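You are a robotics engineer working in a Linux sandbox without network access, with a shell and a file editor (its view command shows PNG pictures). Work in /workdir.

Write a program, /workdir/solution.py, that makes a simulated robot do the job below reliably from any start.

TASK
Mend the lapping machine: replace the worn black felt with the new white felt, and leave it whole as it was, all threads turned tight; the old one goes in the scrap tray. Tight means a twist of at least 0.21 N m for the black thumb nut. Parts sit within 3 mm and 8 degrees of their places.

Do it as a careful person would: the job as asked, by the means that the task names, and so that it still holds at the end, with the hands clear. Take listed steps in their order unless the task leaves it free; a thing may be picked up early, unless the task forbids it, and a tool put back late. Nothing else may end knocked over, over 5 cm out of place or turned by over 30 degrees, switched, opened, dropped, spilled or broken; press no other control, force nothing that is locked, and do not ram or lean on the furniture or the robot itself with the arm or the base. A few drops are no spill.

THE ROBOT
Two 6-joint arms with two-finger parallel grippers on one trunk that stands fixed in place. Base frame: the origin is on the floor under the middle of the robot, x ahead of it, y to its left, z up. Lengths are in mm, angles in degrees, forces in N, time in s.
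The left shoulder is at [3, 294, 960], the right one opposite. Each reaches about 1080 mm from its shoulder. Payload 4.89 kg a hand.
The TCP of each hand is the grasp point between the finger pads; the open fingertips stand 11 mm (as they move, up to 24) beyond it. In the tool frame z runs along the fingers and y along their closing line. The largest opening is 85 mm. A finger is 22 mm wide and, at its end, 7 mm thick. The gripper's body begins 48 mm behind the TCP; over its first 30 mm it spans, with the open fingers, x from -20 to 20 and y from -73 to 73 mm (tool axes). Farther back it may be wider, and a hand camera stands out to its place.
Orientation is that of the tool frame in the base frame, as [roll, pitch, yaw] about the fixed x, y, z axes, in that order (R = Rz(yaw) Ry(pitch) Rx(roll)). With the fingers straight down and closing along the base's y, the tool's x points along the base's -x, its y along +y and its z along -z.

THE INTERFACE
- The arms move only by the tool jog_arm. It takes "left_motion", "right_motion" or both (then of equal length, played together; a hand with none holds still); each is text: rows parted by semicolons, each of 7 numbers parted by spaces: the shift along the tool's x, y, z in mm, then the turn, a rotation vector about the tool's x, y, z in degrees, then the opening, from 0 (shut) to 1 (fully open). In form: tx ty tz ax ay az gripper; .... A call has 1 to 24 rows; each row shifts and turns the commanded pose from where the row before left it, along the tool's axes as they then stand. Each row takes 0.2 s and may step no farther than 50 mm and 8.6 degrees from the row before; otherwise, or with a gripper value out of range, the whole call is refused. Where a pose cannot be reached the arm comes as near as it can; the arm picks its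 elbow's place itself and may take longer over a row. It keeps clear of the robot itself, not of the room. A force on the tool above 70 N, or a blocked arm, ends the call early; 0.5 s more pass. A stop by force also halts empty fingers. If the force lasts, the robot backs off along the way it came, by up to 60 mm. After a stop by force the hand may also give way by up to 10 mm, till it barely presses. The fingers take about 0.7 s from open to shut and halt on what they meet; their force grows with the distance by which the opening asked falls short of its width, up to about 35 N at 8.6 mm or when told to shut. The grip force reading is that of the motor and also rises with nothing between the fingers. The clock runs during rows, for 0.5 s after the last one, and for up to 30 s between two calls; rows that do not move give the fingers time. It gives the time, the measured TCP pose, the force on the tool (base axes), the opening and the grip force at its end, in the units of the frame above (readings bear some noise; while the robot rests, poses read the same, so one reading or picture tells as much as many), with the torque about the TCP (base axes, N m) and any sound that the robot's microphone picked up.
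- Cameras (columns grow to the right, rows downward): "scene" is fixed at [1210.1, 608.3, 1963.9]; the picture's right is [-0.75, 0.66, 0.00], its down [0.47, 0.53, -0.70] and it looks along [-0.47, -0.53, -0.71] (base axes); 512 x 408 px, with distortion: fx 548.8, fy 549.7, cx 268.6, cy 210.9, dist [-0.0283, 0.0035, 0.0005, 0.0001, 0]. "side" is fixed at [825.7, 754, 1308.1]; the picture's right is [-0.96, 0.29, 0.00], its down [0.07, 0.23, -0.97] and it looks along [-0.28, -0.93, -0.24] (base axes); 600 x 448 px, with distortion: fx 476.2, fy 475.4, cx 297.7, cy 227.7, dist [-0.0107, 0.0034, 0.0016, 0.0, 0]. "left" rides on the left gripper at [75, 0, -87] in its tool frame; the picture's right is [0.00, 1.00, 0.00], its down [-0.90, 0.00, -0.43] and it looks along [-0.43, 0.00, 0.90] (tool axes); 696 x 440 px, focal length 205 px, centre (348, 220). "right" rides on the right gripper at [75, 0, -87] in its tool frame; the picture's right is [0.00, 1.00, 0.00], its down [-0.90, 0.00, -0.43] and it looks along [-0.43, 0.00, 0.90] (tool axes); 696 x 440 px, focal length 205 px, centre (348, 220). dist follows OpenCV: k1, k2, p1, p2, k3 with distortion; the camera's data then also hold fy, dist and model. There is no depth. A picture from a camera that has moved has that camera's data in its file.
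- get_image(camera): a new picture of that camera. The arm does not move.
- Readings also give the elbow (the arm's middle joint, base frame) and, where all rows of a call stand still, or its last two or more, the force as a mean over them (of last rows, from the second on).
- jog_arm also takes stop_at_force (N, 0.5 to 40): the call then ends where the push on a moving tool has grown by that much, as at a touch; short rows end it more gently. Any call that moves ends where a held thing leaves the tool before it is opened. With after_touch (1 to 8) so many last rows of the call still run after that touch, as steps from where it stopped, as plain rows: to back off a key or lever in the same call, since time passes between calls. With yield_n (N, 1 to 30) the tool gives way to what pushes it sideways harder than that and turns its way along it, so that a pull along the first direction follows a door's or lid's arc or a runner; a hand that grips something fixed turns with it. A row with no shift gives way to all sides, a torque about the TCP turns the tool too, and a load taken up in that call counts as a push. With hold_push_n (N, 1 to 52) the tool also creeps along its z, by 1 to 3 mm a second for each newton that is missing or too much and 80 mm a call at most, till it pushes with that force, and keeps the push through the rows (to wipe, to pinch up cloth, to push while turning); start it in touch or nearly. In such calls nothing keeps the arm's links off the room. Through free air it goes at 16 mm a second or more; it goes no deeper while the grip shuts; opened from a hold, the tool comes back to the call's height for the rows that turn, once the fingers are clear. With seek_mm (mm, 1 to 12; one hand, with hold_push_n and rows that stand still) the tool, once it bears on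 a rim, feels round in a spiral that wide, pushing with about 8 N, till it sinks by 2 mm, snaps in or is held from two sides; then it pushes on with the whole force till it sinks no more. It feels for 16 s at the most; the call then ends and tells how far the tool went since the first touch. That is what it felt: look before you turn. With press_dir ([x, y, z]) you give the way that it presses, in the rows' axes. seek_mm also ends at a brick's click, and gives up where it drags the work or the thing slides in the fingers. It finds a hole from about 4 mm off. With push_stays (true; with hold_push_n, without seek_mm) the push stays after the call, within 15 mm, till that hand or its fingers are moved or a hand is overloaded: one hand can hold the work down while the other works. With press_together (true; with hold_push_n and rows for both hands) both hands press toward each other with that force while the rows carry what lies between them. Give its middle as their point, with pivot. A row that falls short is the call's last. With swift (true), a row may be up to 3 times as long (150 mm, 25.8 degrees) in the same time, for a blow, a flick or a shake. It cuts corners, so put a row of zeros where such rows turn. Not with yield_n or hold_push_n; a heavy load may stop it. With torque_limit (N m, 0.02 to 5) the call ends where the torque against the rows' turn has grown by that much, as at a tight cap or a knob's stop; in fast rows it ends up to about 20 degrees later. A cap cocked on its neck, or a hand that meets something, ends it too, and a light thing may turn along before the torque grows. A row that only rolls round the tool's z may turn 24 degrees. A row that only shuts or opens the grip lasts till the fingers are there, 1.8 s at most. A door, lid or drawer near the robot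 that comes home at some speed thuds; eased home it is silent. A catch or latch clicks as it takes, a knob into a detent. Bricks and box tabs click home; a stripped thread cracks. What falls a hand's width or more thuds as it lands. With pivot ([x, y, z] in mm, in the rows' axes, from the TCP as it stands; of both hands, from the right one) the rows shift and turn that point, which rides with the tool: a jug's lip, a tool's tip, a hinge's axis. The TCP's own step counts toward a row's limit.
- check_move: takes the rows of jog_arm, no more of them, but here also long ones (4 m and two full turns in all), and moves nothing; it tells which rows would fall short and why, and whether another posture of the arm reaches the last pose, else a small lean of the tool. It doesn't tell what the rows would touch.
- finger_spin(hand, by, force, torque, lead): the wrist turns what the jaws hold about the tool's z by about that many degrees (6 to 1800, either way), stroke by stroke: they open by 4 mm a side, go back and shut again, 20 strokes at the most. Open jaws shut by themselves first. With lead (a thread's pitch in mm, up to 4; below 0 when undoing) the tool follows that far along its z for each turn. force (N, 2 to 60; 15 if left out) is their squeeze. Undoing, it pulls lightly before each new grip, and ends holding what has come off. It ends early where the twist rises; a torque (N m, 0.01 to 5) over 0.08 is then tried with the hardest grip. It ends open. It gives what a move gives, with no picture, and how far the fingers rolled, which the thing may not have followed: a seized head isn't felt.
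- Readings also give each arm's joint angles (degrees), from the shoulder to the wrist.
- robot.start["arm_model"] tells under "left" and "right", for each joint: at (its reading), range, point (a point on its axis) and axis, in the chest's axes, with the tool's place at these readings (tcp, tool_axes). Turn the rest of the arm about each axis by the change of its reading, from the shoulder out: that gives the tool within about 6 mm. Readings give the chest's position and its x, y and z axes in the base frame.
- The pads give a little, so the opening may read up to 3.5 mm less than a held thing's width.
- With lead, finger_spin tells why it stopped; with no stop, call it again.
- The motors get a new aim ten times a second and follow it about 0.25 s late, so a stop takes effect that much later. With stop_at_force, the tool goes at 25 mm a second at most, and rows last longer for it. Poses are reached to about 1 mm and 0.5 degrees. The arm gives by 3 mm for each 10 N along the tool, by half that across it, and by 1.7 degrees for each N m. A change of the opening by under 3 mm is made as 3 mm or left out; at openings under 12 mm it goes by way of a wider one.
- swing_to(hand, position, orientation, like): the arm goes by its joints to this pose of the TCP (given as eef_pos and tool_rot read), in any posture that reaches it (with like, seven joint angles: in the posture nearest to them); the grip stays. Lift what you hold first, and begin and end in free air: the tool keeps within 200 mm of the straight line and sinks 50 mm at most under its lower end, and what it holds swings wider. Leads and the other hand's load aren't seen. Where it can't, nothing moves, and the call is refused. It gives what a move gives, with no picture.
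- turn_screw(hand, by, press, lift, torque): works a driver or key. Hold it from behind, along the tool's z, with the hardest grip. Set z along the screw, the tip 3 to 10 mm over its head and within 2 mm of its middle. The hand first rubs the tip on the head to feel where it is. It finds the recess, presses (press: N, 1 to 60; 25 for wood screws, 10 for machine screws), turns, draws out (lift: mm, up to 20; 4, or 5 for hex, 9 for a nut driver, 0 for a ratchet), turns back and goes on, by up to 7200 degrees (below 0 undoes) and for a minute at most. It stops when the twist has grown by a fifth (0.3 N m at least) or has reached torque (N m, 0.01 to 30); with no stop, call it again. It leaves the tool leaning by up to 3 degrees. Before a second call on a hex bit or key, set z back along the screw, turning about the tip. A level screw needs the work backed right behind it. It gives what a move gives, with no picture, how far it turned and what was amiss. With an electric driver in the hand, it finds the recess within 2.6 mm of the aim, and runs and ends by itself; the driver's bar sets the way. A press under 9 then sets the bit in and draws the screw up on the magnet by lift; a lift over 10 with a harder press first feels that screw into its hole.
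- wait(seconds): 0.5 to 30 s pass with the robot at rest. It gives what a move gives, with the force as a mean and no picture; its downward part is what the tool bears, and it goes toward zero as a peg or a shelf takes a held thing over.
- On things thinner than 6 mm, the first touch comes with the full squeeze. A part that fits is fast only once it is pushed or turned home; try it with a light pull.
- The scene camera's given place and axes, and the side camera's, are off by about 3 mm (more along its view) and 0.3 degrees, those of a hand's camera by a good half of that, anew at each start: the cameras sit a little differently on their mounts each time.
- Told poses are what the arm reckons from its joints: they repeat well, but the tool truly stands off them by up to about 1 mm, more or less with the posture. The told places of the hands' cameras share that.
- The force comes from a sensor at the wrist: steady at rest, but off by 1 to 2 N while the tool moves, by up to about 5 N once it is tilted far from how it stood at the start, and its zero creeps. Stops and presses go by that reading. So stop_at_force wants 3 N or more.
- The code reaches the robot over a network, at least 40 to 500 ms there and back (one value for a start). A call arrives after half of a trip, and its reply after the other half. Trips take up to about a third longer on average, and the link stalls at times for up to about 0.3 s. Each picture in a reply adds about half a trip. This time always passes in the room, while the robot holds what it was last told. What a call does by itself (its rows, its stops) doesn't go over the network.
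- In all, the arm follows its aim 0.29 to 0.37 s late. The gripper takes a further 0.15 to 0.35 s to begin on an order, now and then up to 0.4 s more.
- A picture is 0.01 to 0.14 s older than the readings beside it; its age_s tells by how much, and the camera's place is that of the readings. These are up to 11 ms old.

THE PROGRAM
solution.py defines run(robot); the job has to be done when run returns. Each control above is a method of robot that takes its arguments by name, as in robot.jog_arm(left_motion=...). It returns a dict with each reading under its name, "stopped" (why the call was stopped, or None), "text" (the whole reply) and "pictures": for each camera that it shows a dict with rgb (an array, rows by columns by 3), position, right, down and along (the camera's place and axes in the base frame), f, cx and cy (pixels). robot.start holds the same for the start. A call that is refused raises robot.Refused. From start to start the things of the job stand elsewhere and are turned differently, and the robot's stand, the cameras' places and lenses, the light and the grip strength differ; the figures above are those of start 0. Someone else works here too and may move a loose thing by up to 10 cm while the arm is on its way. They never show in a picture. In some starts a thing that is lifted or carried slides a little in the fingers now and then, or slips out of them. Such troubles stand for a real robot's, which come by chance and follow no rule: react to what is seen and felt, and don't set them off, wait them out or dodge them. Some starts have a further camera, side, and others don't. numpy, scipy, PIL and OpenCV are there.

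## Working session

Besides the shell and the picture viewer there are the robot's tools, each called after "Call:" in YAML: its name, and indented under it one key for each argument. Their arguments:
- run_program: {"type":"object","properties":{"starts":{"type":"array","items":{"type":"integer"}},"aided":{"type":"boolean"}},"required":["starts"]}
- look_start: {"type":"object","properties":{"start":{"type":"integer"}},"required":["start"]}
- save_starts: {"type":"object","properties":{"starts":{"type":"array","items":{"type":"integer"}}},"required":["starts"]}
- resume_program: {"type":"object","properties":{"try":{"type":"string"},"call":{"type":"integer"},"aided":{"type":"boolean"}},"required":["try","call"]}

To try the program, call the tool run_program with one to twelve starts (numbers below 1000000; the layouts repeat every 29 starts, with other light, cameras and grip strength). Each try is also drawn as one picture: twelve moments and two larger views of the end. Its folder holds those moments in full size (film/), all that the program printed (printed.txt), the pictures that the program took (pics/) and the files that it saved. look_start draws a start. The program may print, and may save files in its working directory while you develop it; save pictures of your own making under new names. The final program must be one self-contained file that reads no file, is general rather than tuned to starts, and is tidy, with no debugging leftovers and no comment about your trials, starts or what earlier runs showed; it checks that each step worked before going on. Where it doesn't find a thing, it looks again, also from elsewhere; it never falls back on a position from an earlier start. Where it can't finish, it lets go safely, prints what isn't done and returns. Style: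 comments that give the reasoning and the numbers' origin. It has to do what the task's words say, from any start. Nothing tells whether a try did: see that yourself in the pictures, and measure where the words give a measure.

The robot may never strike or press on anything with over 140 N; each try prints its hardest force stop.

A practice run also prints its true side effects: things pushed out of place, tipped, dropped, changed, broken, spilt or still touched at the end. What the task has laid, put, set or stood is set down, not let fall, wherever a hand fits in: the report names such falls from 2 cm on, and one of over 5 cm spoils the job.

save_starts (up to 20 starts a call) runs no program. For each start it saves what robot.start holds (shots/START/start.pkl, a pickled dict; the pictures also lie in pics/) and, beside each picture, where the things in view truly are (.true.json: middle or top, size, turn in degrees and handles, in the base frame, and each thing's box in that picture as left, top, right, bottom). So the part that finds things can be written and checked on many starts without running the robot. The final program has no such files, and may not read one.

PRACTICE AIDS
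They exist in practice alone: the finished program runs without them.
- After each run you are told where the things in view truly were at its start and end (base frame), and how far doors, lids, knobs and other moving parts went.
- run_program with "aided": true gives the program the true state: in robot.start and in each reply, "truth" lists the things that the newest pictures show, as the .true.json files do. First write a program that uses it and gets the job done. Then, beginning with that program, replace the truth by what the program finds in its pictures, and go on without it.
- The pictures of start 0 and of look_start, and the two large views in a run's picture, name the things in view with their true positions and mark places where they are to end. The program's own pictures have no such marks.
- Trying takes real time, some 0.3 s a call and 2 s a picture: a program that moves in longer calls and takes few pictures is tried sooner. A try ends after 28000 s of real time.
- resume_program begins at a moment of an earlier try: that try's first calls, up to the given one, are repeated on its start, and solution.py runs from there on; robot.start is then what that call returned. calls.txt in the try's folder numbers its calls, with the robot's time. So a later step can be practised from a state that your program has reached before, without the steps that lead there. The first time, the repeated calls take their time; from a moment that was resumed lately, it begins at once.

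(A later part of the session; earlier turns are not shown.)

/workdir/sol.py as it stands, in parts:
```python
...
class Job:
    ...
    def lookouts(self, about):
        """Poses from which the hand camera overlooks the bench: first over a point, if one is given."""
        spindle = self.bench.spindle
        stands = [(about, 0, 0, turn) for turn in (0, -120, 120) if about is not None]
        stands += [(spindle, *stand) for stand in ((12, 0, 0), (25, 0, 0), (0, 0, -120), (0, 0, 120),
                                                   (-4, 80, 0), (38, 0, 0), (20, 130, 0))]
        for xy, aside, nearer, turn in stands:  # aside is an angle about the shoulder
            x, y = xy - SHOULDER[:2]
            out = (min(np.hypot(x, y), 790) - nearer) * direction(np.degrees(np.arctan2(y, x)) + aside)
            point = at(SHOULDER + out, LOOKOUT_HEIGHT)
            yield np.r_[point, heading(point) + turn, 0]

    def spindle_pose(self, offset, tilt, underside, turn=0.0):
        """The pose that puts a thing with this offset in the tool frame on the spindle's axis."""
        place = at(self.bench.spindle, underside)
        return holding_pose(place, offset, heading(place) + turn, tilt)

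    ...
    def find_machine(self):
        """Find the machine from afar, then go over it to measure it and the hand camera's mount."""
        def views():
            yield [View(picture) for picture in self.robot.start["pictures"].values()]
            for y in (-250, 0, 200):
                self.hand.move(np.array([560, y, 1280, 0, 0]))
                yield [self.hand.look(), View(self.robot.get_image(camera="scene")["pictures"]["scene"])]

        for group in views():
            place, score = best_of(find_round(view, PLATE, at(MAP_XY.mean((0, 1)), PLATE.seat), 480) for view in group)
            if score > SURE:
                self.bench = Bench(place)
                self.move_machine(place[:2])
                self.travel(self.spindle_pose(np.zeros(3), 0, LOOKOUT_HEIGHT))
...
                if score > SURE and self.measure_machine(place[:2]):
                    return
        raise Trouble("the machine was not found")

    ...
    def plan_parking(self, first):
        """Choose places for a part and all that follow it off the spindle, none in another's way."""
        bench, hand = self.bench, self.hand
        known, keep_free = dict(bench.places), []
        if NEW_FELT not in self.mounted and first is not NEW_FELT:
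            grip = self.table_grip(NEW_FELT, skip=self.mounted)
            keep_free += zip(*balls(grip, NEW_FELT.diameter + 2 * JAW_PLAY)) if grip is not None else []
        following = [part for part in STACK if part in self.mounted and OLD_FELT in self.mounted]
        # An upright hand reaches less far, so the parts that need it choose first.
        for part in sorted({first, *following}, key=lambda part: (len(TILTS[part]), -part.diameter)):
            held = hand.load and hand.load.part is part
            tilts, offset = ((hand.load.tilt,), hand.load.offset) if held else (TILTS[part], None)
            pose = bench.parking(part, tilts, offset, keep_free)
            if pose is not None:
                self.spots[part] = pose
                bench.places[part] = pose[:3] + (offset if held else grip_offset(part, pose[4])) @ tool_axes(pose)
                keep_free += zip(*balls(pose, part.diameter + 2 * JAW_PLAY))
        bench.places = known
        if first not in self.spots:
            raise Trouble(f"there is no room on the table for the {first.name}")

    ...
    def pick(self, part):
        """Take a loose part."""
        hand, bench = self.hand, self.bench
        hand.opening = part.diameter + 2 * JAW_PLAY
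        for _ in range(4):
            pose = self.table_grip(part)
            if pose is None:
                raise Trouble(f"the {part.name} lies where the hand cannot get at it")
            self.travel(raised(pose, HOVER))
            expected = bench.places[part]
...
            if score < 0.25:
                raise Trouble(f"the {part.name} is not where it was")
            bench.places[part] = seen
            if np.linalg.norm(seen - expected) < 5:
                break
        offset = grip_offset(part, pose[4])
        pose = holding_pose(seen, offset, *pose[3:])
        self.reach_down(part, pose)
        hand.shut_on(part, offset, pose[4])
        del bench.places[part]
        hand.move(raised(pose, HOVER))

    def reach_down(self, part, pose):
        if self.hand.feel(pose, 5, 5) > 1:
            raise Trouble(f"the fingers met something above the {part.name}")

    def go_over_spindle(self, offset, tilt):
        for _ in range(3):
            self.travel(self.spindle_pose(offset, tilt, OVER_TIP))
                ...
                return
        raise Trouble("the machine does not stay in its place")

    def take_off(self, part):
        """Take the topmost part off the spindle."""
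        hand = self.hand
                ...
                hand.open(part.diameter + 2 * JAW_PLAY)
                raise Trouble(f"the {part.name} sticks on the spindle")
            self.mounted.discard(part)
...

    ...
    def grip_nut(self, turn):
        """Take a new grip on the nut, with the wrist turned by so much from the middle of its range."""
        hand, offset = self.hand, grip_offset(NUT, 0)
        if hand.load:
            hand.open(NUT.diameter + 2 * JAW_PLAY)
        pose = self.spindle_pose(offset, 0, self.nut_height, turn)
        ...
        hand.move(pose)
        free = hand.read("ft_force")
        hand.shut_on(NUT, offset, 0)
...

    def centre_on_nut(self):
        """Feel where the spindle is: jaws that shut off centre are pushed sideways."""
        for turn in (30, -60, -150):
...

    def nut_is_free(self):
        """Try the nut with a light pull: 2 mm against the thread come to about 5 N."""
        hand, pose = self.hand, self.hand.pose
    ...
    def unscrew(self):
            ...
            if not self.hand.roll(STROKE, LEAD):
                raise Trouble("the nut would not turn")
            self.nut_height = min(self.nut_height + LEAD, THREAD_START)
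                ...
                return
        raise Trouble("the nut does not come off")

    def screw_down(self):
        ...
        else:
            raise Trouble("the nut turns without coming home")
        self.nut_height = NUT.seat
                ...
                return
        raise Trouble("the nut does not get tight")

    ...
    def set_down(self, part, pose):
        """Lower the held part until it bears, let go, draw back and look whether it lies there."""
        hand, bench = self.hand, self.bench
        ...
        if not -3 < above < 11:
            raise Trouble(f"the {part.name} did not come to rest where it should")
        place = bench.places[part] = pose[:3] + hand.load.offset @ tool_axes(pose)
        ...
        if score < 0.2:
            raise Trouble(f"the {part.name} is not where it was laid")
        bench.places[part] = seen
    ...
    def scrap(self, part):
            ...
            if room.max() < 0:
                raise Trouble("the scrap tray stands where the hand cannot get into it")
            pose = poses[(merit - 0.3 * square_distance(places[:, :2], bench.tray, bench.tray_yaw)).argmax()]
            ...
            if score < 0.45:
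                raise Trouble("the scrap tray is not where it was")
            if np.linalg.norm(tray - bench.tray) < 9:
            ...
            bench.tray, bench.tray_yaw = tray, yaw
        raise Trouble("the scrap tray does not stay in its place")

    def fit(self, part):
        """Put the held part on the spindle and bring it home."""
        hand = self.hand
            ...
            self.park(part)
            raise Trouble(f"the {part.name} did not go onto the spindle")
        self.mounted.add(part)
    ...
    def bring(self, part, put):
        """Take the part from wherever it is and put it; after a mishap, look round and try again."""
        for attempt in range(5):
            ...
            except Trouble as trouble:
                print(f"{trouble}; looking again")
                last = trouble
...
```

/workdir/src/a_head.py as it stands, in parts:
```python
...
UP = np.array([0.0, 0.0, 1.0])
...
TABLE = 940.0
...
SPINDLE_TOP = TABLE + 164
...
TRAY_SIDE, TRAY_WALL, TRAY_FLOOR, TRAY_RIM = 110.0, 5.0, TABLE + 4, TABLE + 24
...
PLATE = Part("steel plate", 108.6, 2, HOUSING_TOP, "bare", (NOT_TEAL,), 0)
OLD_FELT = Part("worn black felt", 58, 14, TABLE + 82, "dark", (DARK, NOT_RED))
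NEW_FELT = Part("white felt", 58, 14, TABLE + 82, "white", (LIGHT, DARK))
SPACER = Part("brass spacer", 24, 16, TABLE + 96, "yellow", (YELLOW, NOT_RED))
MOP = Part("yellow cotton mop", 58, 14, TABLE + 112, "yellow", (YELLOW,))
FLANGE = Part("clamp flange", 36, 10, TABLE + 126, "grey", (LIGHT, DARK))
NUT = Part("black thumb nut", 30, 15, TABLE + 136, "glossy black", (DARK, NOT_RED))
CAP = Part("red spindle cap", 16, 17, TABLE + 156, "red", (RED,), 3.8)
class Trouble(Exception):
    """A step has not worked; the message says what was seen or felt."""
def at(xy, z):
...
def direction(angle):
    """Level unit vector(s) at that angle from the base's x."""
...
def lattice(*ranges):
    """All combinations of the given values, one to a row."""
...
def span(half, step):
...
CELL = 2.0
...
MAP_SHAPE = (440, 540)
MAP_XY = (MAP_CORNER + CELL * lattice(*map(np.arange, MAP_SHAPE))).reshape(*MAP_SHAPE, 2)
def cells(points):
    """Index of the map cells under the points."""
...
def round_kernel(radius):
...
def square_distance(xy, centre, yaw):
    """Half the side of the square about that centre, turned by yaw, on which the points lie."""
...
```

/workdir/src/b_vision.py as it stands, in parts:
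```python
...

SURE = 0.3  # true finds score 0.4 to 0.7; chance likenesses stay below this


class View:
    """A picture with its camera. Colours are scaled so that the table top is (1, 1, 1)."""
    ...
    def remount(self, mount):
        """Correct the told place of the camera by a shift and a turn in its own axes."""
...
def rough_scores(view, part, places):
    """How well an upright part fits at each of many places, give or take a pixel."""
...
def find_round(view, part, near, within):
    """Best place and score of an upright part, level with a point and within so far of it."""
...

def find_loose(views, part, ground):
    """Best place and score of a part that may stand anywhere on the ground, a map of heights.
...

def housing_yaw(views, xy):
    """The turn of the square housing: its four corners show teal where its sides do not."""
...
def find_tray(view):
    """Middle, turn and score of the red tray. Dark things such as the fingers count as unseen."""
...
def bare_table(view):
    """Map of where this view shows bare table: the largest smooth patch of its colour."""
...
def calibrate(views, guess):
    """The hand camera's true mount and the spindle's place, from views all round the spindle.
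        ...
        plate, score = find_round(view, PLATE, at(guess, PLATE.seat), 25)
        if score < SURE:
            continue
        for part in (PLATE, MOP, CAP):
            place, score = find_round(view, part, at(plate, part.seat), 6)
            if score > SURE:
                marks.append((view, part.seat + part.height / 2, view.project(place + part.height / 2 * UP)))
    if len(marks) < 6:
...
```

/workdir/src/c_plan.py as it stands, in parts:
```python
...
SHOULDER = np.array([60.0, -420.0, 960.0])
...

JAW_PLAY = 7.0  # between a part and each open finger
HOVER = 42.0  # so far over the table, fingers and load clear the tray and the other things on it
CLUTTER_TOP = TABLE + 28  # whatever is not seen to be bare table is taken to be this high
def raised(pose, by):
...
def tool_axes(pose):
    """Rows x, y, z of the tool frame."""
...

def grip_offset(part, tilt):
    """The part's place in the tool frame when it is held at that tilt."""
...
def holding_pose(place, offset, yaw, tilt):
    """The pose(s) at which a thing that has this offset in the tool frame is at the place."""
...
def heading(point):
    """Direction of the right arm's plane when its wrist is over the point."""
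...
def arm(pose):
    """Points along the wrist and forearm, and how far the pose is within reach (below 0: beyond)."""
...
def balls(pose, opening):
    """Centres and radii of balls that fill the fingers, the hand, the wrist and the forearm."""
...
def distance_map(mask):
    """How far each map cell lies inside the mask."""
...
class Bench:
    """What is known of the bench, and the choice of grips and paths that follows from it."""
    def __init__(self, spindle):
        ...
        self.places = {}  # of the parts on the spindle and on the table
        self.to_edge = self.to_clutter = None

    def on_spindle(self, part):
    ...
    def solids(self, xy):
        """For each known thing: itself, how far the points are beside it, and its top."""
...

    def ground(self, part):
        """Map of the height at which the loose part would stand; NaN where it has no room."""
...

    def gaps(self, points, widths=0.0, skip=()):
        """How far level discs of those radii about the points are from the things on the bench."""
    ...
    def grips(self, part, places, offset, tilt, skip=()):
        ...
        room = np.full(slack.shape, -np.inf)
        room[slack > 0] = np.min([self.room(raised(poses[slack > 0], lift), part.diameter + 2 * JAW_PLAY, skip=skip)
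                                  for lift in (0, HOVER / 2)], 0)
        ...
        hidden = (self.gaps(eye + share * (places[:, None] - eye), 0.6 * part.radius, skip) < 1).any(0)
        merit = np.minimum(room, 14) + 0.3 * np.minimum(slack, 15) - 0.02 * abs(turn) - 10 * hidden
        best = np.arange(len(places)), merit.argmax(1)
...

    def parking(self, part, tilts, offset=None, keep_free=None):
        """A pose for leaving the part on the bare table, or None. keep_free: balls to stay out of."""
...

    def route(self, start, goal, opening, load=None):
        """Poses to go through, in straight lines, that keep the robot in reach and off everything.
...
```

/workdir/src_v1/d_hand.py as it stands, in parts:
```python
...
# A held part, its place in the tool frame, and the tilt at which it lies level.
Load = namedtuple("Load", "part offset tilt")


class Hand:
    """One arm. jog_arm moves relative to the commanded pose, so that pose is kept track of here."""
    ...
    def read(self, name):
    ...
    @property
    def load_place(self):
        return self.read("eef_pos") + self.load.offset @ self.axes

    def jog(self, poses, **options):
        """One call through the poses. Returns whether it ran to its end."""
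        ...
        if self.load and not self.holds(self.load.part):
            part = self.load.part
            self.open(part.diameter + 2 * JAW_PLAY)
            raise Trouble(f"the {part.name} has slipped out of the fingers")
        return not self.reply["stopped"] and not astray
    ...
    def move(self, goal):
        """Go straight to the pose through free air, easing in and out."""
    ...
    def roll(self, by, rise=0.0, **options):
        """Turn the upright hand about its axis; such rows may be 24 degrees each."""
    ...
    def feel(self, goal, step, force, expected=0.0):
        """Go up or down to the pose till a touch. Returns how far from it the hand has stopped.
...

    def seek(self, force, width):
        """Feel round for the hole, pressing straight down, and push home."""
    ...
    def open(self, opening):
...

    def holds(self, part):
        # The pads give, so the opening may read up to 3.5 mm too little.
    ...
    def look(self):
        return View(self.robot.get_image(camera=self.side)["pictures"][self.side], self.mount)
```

```bash
cd /workdir && python3 - <<'E'
p='src/b_vision.py'; s=open(p).read()
old=s[s.index('def find_loose('):s.index('def housing_yaw(')]
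new='''def find_loose(views, part, ground, doubt):
    """Best place and score of a part anywhere on the ground, a map of heights; doubt lowers the score.

    A chance likeness seldom holds from two sides, so the second best view gives the score.
    """
    places, maps = np.dstack([MAP_XY, ground]), []
    for view in views:
        near = np.linalg.norm(MAP_XY - view.eye[:2], axis=-1) < 330  # farther off, too much looks alike
        near &= np.isfinite(ground)
        scores = np.zeros(MAP_SHAPE, np.float32)
        scores[near] = rough_scores(view, part, places[near])
        maps.append(scores)
    agreed = np.sort([cv2.dilate(scores, round_kernel(CELL)) for scores in maps], 0)[-2] - doubt
    merit = np.where(np.isfinite(ground), agreed + 0.1 * np.max(maps, 0), -np.inf)
    cell = np.unravel_index(merit.argmax(), MAP_SHAPE)
    return places[cell], agreed[cell]


'''
s=s.replace(old,new)
s=s.replace('''SURE = 0.3  # true finds score 0.4 to 0.7; chance likenesses stay below this
''','''# True finds score 0.4 to 0.8. Near the expected place a chance likeness stays below LIKELY,
# and on the whole bare table below SURE.
LIKELY, SURE = 0.27, 0.42
''')
s=s.replace('if score < SURE:\n            continue','if score < LIKELY:\n            continue').replace('            if score > SURE:\n                marks','            if score > LIKELY:\n                marks')
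open(p,'w').write(s)

p='src/c_plan.py'; s=open(p).read()
s=s.replace('''        self.to_edge = self.to_clutter = None
''','''        self.bare = np.zeros(MAP_SHAPE, bool)
        self.to_edge = self.to_clutter = None
''')
old=s[s.index('    def ground(self, part):'):s.index('    def gaps(')]
new='''    def in_tray(self, xy):
        return square_distance(xy, self.tray, self.tray_yaw) < TRAY_SIDE / 2

    def ground(self, part):
        """Map of the height at which the loose part would stand; NaN where it has no room."""
        ground = np.where(self.in_tray(MAP_XY), TRAY_FLOOR, TABLE)
        for thing, beside, top in self.solids(MAP_XY):
            if thing == "housing":
                ground[beside < 0] = top
            if thing is not part:
                ground[(beside < part.radius - 4) & (top > ground)] = np.nan
        return ground

    def map_table(self, views):
        """Note where the table is bare, and where there may be something else on it."""
        self.bare |= np.any([bare_table(view) for view in views], 0)
        if not self.bare.any():
            raise Trouble("no bare table was seen")
        known = self.bare | self.in_tray(MAP_XY)
        for _, beside, _ in self.solids(MAP_XY):
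            known |= beside < 12  # with its shadow
        # Nearer to the robot than all the bare table there are only its trim and air.
        inward = MAP_XY[..., 0] - MAP_XY[self.bare][:, 0].min()
        self.to_edge = distance_map(known & (inward >= 0))
        self.to_clutter = distance_map(known | (inward < 16))

'''
s=s.replace(old,new)
old=s[s.index('    def parking('):s.index('    def route(')]
new='''    def parking(self, part, ways, keep_free):
        """A pose for leaving the part on the bare table, or None.

        ways: the pairs of offset and tilt to choose from. keep_free: balls to stay out of.
        """
        xy = MAP_XY[::5, ::5].reshape(-1, 2)
        places = np.column_stack([xy, np.full(len(xy), TABLE)])
        edge = self.to_edge[cells(xy)] - part.radius
        apart = np.min([beside for thing, beside, _ in self.solids(xy) if thing is not part], 0)
        for centre, radius in keep_free:
            if centre[2] - radius < TABLE + part.height:
                apart = np.minimum(apart, np.linalg.norm(xy - centre[:2], axis=1) - radius)
        apart = apart - part.radius
        free = (edge > 4) & (apart > 5) & ~self.in_tray(xy)
        # Well in from the edge, apart from other things, and no longer a carry than need be.
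        worth = (0.3 * np.minimum(edge, 30) + 0.4 * np.minimum(apart, 20)
                 - 0.02 * np.linalg.norm(xy - self.spindle, axis=1))
        best = (None, -np.inf)
        for offset, tilt in ways:
            # It also has to be taken up again, at one of its own tilts.
            again = min(TILTS[part], key=lambda own: abs(own - tilt))
            grips = [(offset, tilt)] + [(grip_offset(part, again), again)] * (again != tilt)
            slack = np.min([arm(raised(holding_pose(places, held, heading(places), lean), HOVER))[1]
                            for held, lean in grips], 0)
            fit = np.flatnonzero(free & (slack > -10))
            fit = fit[np.argsort(-worth[fit])[:150]]
            if len(fit):
                poses, room, merit = zip(*(self.grips(part, places[fit], *grip) for grip in grips))
                merit = np.where(np.min(room, 0) > 3, np.min(merit, 0) + worth[fit] - 0.2 * tilt, -np.inf)
                if merit.max() > best[1]:
                    best = (poses[0][merit.argmax()], merit.max())
        return best[0]

    def taking(self, part, skip=()):
        """The best pose for taking a loose part, or None.

        Where its own tilts have no room any other will do, and as a last resort what is not bare
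        table is taken to be flat, like a cloth: the hand goes down by feel in any case.
        """
        place = self.places[part][None]
        for tilts, flat in ((TILTS[part], ()), (ANY_TILT, ()), (ANY_TILT, ("clutter",))):
            grips = {tilt: self.grips(part, place, grip_offset(part, tilt), tilt, (*skip, *flat)) for tilt in tilts}
            merits = {tilt: merit[0] - 0.2 * tilt for tilt, (_, room, merit) in grips.items() if room[0] > 0}
            if merits:
                return grips[max(merits, key=merits.get)][0][0]
        return None

'''
s=s.replace(old,new)
s=s.replace('''JAW_PLAY = 7.0  # between a part and each open finger
''','''# The tilts at which a part is held on the spindle. The felt sits so deep that an upright palm
# would meet the tip; the thin flange, the nut and the cap want upright fingers.
TILTS = {CAP: (0,), NUT: (0,), FLANGE: (0,), MOP: (0, 15, 30), SPACER: (0, 15, 30),
         OLD_FELT: (30, 35, 40), NEW_FELT: (30, 35, 40)}
ANY_TILT = (0, 15, 30, 40)  # beyond that the camera comes down to the table
''')
s=s.replace('''def grip_offset(part, tilt):''','''def open_for(part):
    return part.diameter + 14  # 7 mm of play on either side


def grip_offset(part, tilt):''')
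s=s.replace('part.diameter + 2 * JAW_PLAY','open_for(part)')
s=s.replace('''        merit = np.minimum(room, 14) + 0.3''','''        merit = np.minimum(room, 14) + 0.3''')
open(p,'w').write(s)
p='src/d_hand.py'; s=open(p).read()
s=s.replace('part.diameter + 2 * JAW_PLAY','open_for(part)')
open(p,'w').write(s)
E
cat > src/e_job.py <<'E'


# --------------------------------------------------------------------------------- the job

STACK = (CAP, NUT, FLANGE, MOP, SPACER)  # what sits on the felt, from the top down
OVER_TIP = SPINDLE_TOP + 18  # a carried part's underside; it may hang lower if it has slid
LOOKOUT_HEIGHT = SPINDLE_TOP + 50

PITCH, TURNS = 1.25, 6  # of the M8 thread
THREAD_START = NUT.seat + TURNS * PITCH  # the nut's underside when it lies loose on the thread
STROKE = 320.0  # what the wrist can turn in one go
LEAD = PITCH * STROKE / 360
TIGHT = 0.31  # half as much again as the 0.21 asked for, which covers the sensor's error


def best_of(finds):
    return max(finds, key=lambda find: find[-1])


class Job:
    def __init__(self, robot):
        self.robot = robot
        self.hand = Hand(robot, "right")
        self.bench = None
        self.mounted = {*STACK, OLD_FELT}  # the parts on the spindle
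        self.spots = {}  # the hand's poses for parking the parts of the stack
        self.misses = []  # parts and places at which a close look or a grip found nothing
        self.nut_height = NUT.seat  # of its underside, while it is on the spindle
        self.steps = [(part, self.park) for part in STACK] + [(OLD_FELT, self.scrap)]
        self.steps += [(part, self.fit) for part in (NEW_FELT, *STACK[::-1])]

    # ---- getting about

    def travel(self, goal):
        hand = self.hand
        for pose in self.bench.route(hand.pose, goal, hand.gap, hand.load):
            hand.move(pose)

    def lookouts(self, about=None):
        """Poses from which the hand camera overlooks the bench: first over a point, if one is given."""
        stands = [(about, 0, 0, turn) for turn in (0, -120, 120) if about is not None]
        stands += [(self.bench.spindle, *stand) for stand in (
            (12, 0, 0), (25, 0, 0), (0, 0, -120), (0, 0, 120), (-4, 80, 0), (38, 0, 0), (20, 130, 0))]
        for xy, aside, nearer, turn in stands:  # aside is an angle about the shoulder
            x, y = xy - SHOULDER[:2]
            distance = min(np.hypot(x, y), 790) - nearer  # at this height the arm reaches no farther
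            point = at(SHOULDER + distance * direction(np.degrees(np.arctan2(y, x)) + aside), LOOKOUT_HEIGHT)
            yield np.r_[point, heading(point) + turn, 0]

    def spindle_pose(self, offset, tilt, underside, turn=0.0):
        """The pose that puts a thing with this offset in the tool frame on the spindle's axis."""
        place = at(self.bench.spindle, underside)
        return holding_pose(place, offset, heading(place) + turn, tilt)

    def go_over_spindle(self, offset, tilt):
        for _ in range(3):
            self.travel(self.spindle_pose(offset, tilt, OVER_TIP))
            if self.check_machine(self.hand.look()):
                return
        raise Trouble("the machine does not stay in its place")

    def back_off(self):
        """Rise straight up, out from between the things or off the spindle, leaving what is on it."""
        hand = self.hand
        if hand.load and hand.load.part in self.mounted:
            hand.release()
        beside = np.linalg.norm(hand.pose[:2] - self.bench.spindle)
        height = 26 + (OVER_TIP if beside < 25 else TABLE + HOVER)  # the TCP is that far over a load's underside
        if hand.pose[2] < height:
            hand.feel(raised(hand.pose, height - hand.pose[2]), 5, 12)

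    # ---- finding things

    def find_machine(self):
        """Find the machine from afar, then measure it from above. Returns the views from there."""
        def glances():
            yield [View(picture) for picture in self.robot.start["pictures"].values()]
            for y in (-250, 0, 200):
                self.hand.move(np.array([560, y, 1280, 0, 0]))
                yield [self.hand.look(), View(self.robot.get_image(camera="scene")["pictures"]["scene"])]

        middle = at(MAP_XY.mean((0, 1)), PLATE.seat)
        for views in glances():
            place, score = best_of(find_round(view, PLATE, middle, 480) for view in views)
            if score > LIKELY:
                self.bench = Bench(place)
                self.move_machine(place[:2])
                self.travel(next(self.lookouts(place[:2])))
                place, score = find_round(self.hand.look(), PLATE, place, 130)
                if score > LIKELY and (views := self.measure_machine(place[:2])):
                    return views
        raise Trouble("the machine was not found")

    def measure_machine(self, guess):
        """Measure the machine's place and the hand camera's mount. Returns the views, or None."""
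        hand, views = self.hand, []
        self.move_machine(guess)
        hand.move(self.spindle_pose(np.zeros(3), 0, CAP.seat + CAP.height + 27))
        for turn in (120, -240, 120):
            hand.roll(turn)
            hand.jog([hand.pose])  # a picture is a little older than its readings
            views.append(hand.look())
        mount, spindle, misfit = calibrate(views, guess)
        if misfit > 2.5:
            return None
        hand.mount = mount
        for view in views:
            view.remount(mount)
        self.move_machine(spindle)
        self.bench.housing_yaw = housing_yaw(views, spindle)
        return views

    def move_machine(self, spindle):
        self.bench.spindle = np.array(spindle)
        self.bench.places.update({part: self.bench.on_spindle(part) for part in self.mounted})

    def check_machine(self, view):
        """Whether the machine stands where it stood; if not, note its new place."""
        seen, score = find_round(view, PLATE, self.bench.on_spindle(PLATE), 130)
        if score > SURE and np.linalg.norm(seen[:2] - self.bench.spindle) > 5:
            self.move_machine(seen[:2])
            self.bench.housing_yaw = housing_yaw([view], seen[:2])
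            return False
        return True

    def search(self, views, part, least):
        """Note where the part is, if two of the views show it with at least that score."""
        bench = self.bench
        if part is self.steps[0][0]:  # the part in hand may have dropped down the spindle
            place = at(bench.spindle, self.nut_height if part is NUT else part.seat)
            if sorted(find_round(view, part, place, 1.5)[1] for view in views)[-2] > LIKELY:
                self.mounted.add(part)
                bench.places[part] = place
                return True
        ground, doubt = bench.ground(part), np.zeros(MAP_SHAPE)
        if bench.to_edge is not None:  # likenesses abound on other things
            doubt += 0.2 * ((bench.to_edge == 0) | (ground > TABLE))
        for missed, place in self.misses:
            doubt += 0.15 * (missed is part) * (np.linalg.norm(MAP_XY - place[:2], axis=-1) < 12)
        place, score = find_loose(views, part, ground, doubt)
        if score > least:
            bench.places[part] = place
        return score > least

    def survey(self, lost, about=None, views=()):
        """Look the bench over until the tray and all loose parts are seen, and map the bare table."""
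        bench, views, tray = self.bench, list(views), (None, 0.0, 0.0)
        unseen = set(bench.places) - self.mounted - {lost, OLD_FELT}
        for count, pose in enumerate(self.lookouts(about), 1):
            self.travel(pose)
            view = self.hand.look()
            views.append(view)
            self.check_machine(view)
            unseen = {part for part in unseen if find_round(view, part, bench.places[part], 6)[1] < SURE}
            tray = best_of([tray, find_tray(view)])
            if tray[-1] > TRAY_SEEN:
                bench.tray, bench.tray_yaw = tray[:2]
                if count > 1 and not unseen and (not lost or self.search(views, lost, SURE)):
                    break
        else:
            if bench.tray is None:
                raise Trouble("the scrap tray was not found")
            for part in unseen:
                self.search(views, part, SURE)
            if lost and not self.search(views, lost, LIKELY):
                raise Trouble(f"the {lost.name} was not found")
        bench.map_table(views)
        self.spots = {}

    def plan_parking(self, first):
        """Choose places for a part and all that follow it off the spindle, none in another's way."""
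        bench, load = self.bench, self.hand.load
        known, keep_free = dict(bench.places), []
        if NEW_FELT not in self.mounted and first is not NEW_FELT:
            grip = bench.taking(NEW_FELT, skip=self.mounted)
            keep_free += [] if grip is None else zip(*balls(grip, open_for(NEW_FELT)))
        following = [part for part, put in self.steps if put == self.park]
        # An upright hand reaches less far, so the parts that need it choose first.
        for part in sorted({first, *following}, key=lambda part: (len(TILTS[part]), -part.diameter)):
            if load and load.part is part:
                offsets = {load.tilt: load.offset}
            else:
                offsets = {tilt: grip_offset(part, tilt) for tilt in TILTS[part]}
            pose = bench.parking(part, [(offset, tilt) for tilt, offset in offsets.items()], keep_free)
            if pose is not None:
                self.spots[part] = pose
                bench.places[part] = pose[:3] + offsets[pose[4]] @ tool_axes(pose)
                keep_free += zip(*balls(pose, open_for(part)))
        bench.places = known
        if first not in self.spots:
            raise Trouble(f"there is no room on the table for the {first.name}")

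    # ---- taking parts

    def grip(self, part, pose):
        """Go down to the pose by feel and shut the fingers on the part."""
        if self.hand.feel(pose, 5, 5) > 1:
            raise Trouble(f"the fingers met something above the {part.name}")
        self.hand.shut_on(part, pose[4])

    def pick(self, part):
        """Take a loose part."""
        hand, bench = self.hand, self.bench
        hand.opening = open_for(part)
        try:
            for _ in range(4):
                expected, pose = bench.places[part], bench.taking(part)
                if pose is None:
                    raise Trouble(f"the {part.name} lies where the hand cannot get at it")
                self.travel(raised(pose, HOVER))
                seen, score = find_round(hand.look(), part, expected, 12)
                if score < LIKELY:
                    raise Trouble(f"the {part.name} is not where it was")
                bench.places[part] = seen
                if np.linalg.norm(seen - expected) < 5:
                    break
            pose[:3] += seen - expected
            self.grip(part, pose)
        except Trouble:
            self.misses.append((part, bench.places[part]))
            raise
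        del bench.places[part]
        hand.move(raised(pose, HOVER))

    def take_off(self, part):
        """Take the topmost part off the spindle."""
        tilt = TILTS[part][0]
        if (part, self.park) in self.steps:
            if part not in self.spots:
                self.plan_parking(part)
            tilt = self.spots[part][4]
        self.hand.opening, offset = open_for(part), grip_offset(part, tilt)
        self.go_over_spindle(offset, tilt)
        self.grip(part, self.spindle_pose(offset, tilt, self.nut_height if part is NUT else part.seat))
        if part is NUT:
            self.centre_on_nut()
            self.unscrew()
        self.lift_off(part)

    def lift_off(self, part):
        """Draw the held part up over the spindle's tip. The cap lets go at about 10 N."""
        hand = self.hand
        if hand.lift_load(OVER_TIP, 5, 14) > 1:
            raise Trouble(f"the {part.name} sticks on the spindle")
        self.mounted.discard(part)
        self.bench.places.pop(part, None)
        hand.roll(heading(self.bench.spindle) - hand.pose[3]) if part is NUT else None

    # ---- the nut

    def grip_nut(self, turn):
        """Take a new grip on the nut, with the wrist turned by so much from the middle of its range.

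        Returns the force that comes from shutting the fingers.
        """
        hand = self.hand
        hand.release()
        pose = self.spindle_pose(grip_offset(NUT, 0), 0, self.nut_height, turn)
        hand.roll(pose[3] - hand.pose[3])
        hand.move(pose)
        free = hand.read("ft_force")
        hand.shut_on(NUT, 0)
        return hand.read("ft_force") - free

    def centre_on_nut(self):
        """Feel where the spindle is: jaws that shut off centre are pushed sideways."""
        for turn in (30, -60, -150):
            push = self.grip_nut(turn)
            line = self.hand.axes[1, :2]
            # The arm gives by 0.15 mm for each newton across the tool.
            off = (self.hand.read("eef_pos")[:2] - self.bench.spindle + 0.15 * push[:2]) @ line
            self.move_machine(self.bench.spindle + 0.7 * off * line)

    def nut_is_free(self):
        """Try the nut with a light pull: 2 mm against the thread come to about 5 N."""
        hand, pose = self.hand, self.hand.pose
        before = hand.read("ft_force")[2]
        hand.jog([raised(pose, 2), raised(pose, 2)])
        free = before - hand.read("ft_force")[2] < 2.5 and hand.read("eef_pos")[2] > pose[2] + 0.8
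        hand.jog([pose])
        return free

    def unscrew(self):
        for _ in range(14):
            self.grip_nut(-STROKE / 2)
            if not self.hand.roll(STROKE, LEAD):
                raise Trouble("the nut would not turn")
            self.nut_height = min(self.nut_height + LEAD, THREAD_START)
            if self.nut_height + LEAD > THREAD_START and self.nut_is_free():
                self.nut_height = THREAD_START
                return
        raise Trouble("the nut does not come off")

    def screw_down(self):
        """Run the nut down until it bears, then tighten it in small steps by the torque at rest."""
        hand = self.hand
        for stroke in range(12):
            self.grip_nut(STROKE / 2)
            before = hand.pose[3]
            # The first stroke presses a little, so that the thread catches.
            turns_on = hand.roll(-STROKE, -LEAD - (stroke == 0), torque_limit=0.1)
            self.nut_height = max(self.nut_height - PITCH * (before - hand.pose[3]) / 360, NUT.seat)
            if not turns_on:
                break
        else:
            raise Trouble("the nut turns without coming home")
        if self.nut_height > NUT.seat + 1.5:
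            raise Trouble("the nut binds before it is home")
        self.grip_nut(60)
        slack = hand.read("moment")[2]
        for _ in range(50):
            hand.roll(-3.0)
            if hand.read("moment")[2] - slack > TIGHT:
                return
        raise Trouble("the nut does not get tight")

    # ---- leaving parts

    def set_down(self, part, pose):
        """Lower the held part until it bears, let go, draw back and look whether it lies there."""
        hand = self.hand
        place = pose[:3] + hand.load.offset @ tool_axes(pose)
        hand.lower_load(place[2])
        if not -3 < hand.load_height - place[2] < MOST_SLIDE:
            raise Trouble(f"the {part.name} did not come to rest where it should")
        self.bench.places[part] = place
        hand.release()
        hand.move(raised(pose, HOVER))
        seen, score = find_round(hand.look(), part, place, 12)
        if score < LIKELY:
            raise Trouble(f"the {part.name} is not where it was laid")
        self.bench.places[part] = seen

    def park(self, part):
        if part not in self.spots:
            self.plan_parking(part)
        pose = self.spots.pop(part)
        self.travel(raised(pose, HOVER))
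        self.set_down(part, pose)

    def scrap(self, part):
        hand, bench = self.hand, self.bench
        for _ in range(4):
            places = at(bench.tray, TRAY_FLOOR) + lattice(span(12, 4), span(12, 4), [0])
            poses, room, merit = bench.grips(part, places, hand.load.offset, hand.load.tilt)
            if room.max() < 0:
                raise Trouble("the scrap tray stands where the hand cannot get into it")
            pose = poses[(merit - 0.3 * square_distance(places[:, :2], bench.tray, bench.tray_yaw)).argmax()]
            self.travel(raised(pose, HOVER))
            tray, yaw, score = find_tray(hand.look())
            if score < 0.75 * TRAY_SEEN:  # the load hides some of it
                raise Trouble("the scrap tray is not where it was")
            if np.linalg.norm(tray - bench.tray) < 9:
                return self.set_down(part, pose)
            bench.tray, bench.tray_yaw = tray, yaw
        raise Trouble("the scrap tray does not stay in its place")

    def slide_on(self, part):
        """Bring the held part from over the tip down to its seat. Returns whether it is there."""
        hand = self.hand
        on_tip = hand.lift_load(SPINDLE_TOP - 4, 3, 4) > 0
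        if part is CAP:
            hand.seek(20)
            return "snap" in hand.reply["text"]
        seat = THREAD_START if part is NUT else part.seat
        for attempt in range(3):
            if on_tip or attempt:  # the bore may also catch on the thread
                hand.seek(8)
            hand.lower_load(seat)
            if hand.load_height < seat + MOST_SLIDE:
                return hand.load_height > seat - 3
        return False

    def fit(self, part):
        """Put the held part on the spindle and bring it home."""
        hand = self.hand
        self.go_over_spindle(hand.load.offset, hand.load.tilt)
        self.mounted.add(part)
        self.bench.places[part] = self.bench.on_spindle(part)
        if not self.slide_on(part):
            self.lift_off(part)
            self.park(part)  # perhaps it sits askew in the fingers; now it can be gripped afresh
            raise Trouble(f"the {part.name} did not go onto the spindle")
        if part is NUT:
            self.screw_down()
        self.back_off()

    # ---- the whole

    def bring(self, part, put):
        """Take the part from wherever it is and put it; after a mishap, look round and try again."""
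        hand, bench, mishap = self.hand, self.bench, False
        for _ in range(7):
            try:
                if mishap:
                    self.recover(part)
                    mishap = False
                    if put == self.scrap and not hand.load and bench.in_tray(bench.places[part][:2]):
                        return
                if not hand.load:
                    (self.take_off if part in self.mounted else self.pick)(part)
                if put == self.park or hand.load.tilt in TILTS[part]:
                    return put(part)
                self.park(part)  # where it can be taken at its own tilt
            except Trouble as trouble:
                print(f"{trouble}; looking again")
                mishap = True
        raise Trouble(f"all attempts with the {part.name} have failed")

    def recover(self, part):
        """Get clear and find out how things stand. A part that is not in hand may be anywhere."""
        hand = self.hand
        self.back_off()
        if not hand.load:
            hand.opening = 85.0  # the camera sees more between wide fingers
            self.mounted.discard(part)
        self.survey(None if hand.load else part, about=hand.pose[:2])

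    def work(self):
        Hand(self.robot, "left").move(np.array([400, 480, 1280, 0, 0]))  # out of the right arm's way
        views = self.find_machine()
        self.survey(NEW_FELT, views=views)
        while self.steps:
            self.bring(*self.steps[0])
            del self.steps[0]

    def leave(self):
        """Lay down what the hand still holds, and take the hand away from the work."""
        hand = self.hand
        self.back_off()
        if hand.load:
            self.park(hand.load.part)
        self.travel(next(self.lookouts()))


def run(robot):
    job = Job(robot)
    try:
        job.work()
    except (Trouble, robot.Refused) as trouble:
        left = ", ".join(f"{put.__name__} the {part.name}" for part, put in job.steps)
        print(f"Stopped: {trouble}. Still to do: {left}.")
    try:
        if job.bench:
            job.leave()
    except (Trouble, robot.Refused) as trouble:
        print(f"The hand is not clear: {trouble}.")
E
python3 - <<'E'
p='/workdir/src/d_hand.py'; s=open(p).read()
s=s.replace('''Load = namedtuple("Load", "part offset tilt")
''','''Load = namedtuple("Load", "part offset tilt")
MOST_SLIDE = 10.0  # a part that has slid farther than this is no longer between the pads
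''')
s=s.replace('''    def load_place(self):
        return self.read("eef_pos") + self.load.offset @ self.axes
''','''    def load_height(self):
        """Of the held part's underside, if it has not slid."""
        return self.pose[2] + self.load.offset @ self.axes[:, 2]
''')
s=s.replace('''            part = self.load.part
            self.open(open_for(part))
            raise''','''            part = self.load.part
            self.release()
            raise''')
old=s[s.index('    def seek(self'):s.index('    def holds(')]
new='''    def lift_load(self, height, step, force, expected=0.0):
        """Feel straight up or down till the held part's underside is at that height."""
        return self.feel(raised(self.pose, height - self.load_height), step, force, expected)

    def lower_load(self, height):
        """Lower the held part until it bears, which it should at that height: the last bit gently."""
        if self.load_height < height + 16 or not self.lift_load(height + 12, 5, 7):
            self.lift_load(height - 4, 2, 4.5, expected=5.5)

    def seek(self, force):
        """Feel round for the hole, pressing straight down, and push home."""
        self.jog([self.pose, self.pose], hold_push_n=force, seek_mm=5,
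                 press_dir=[float(value) for value in self.axes @ -UP])

    def release(self):
        self.opening, self.load = open_for(self.load.part), None
        self.jog([self.pose])

    def shut_on(self, part, tilt):
        """Shut the fingers; they have to meet something of the part's size."""
        self.opening = 0.0
        self.jog([self.pose])
        self.load = Load(part, grip_offset(part, tilt), tilt)
        if not self.holds(part):
            self.release()
            raise Trouble(f"the fingers missed the {part.name}")

'''
s=s.replace(old,new); open(p,'w').write(s)
p='/workdir/src/b_vision.py'; s=open(p).read()
s=s.replace('''LIKELY, SURE = 0.27, 0.42
''','''LIKELY, SURE = 0.27, 0.42
TRAY_SEEN = 0.6  # the tray scores 0.7 to 0.9 when all of it is in view
''')
open(p,'w').write(s)
E
sh build.sh dev
```

```text
(no output)
```

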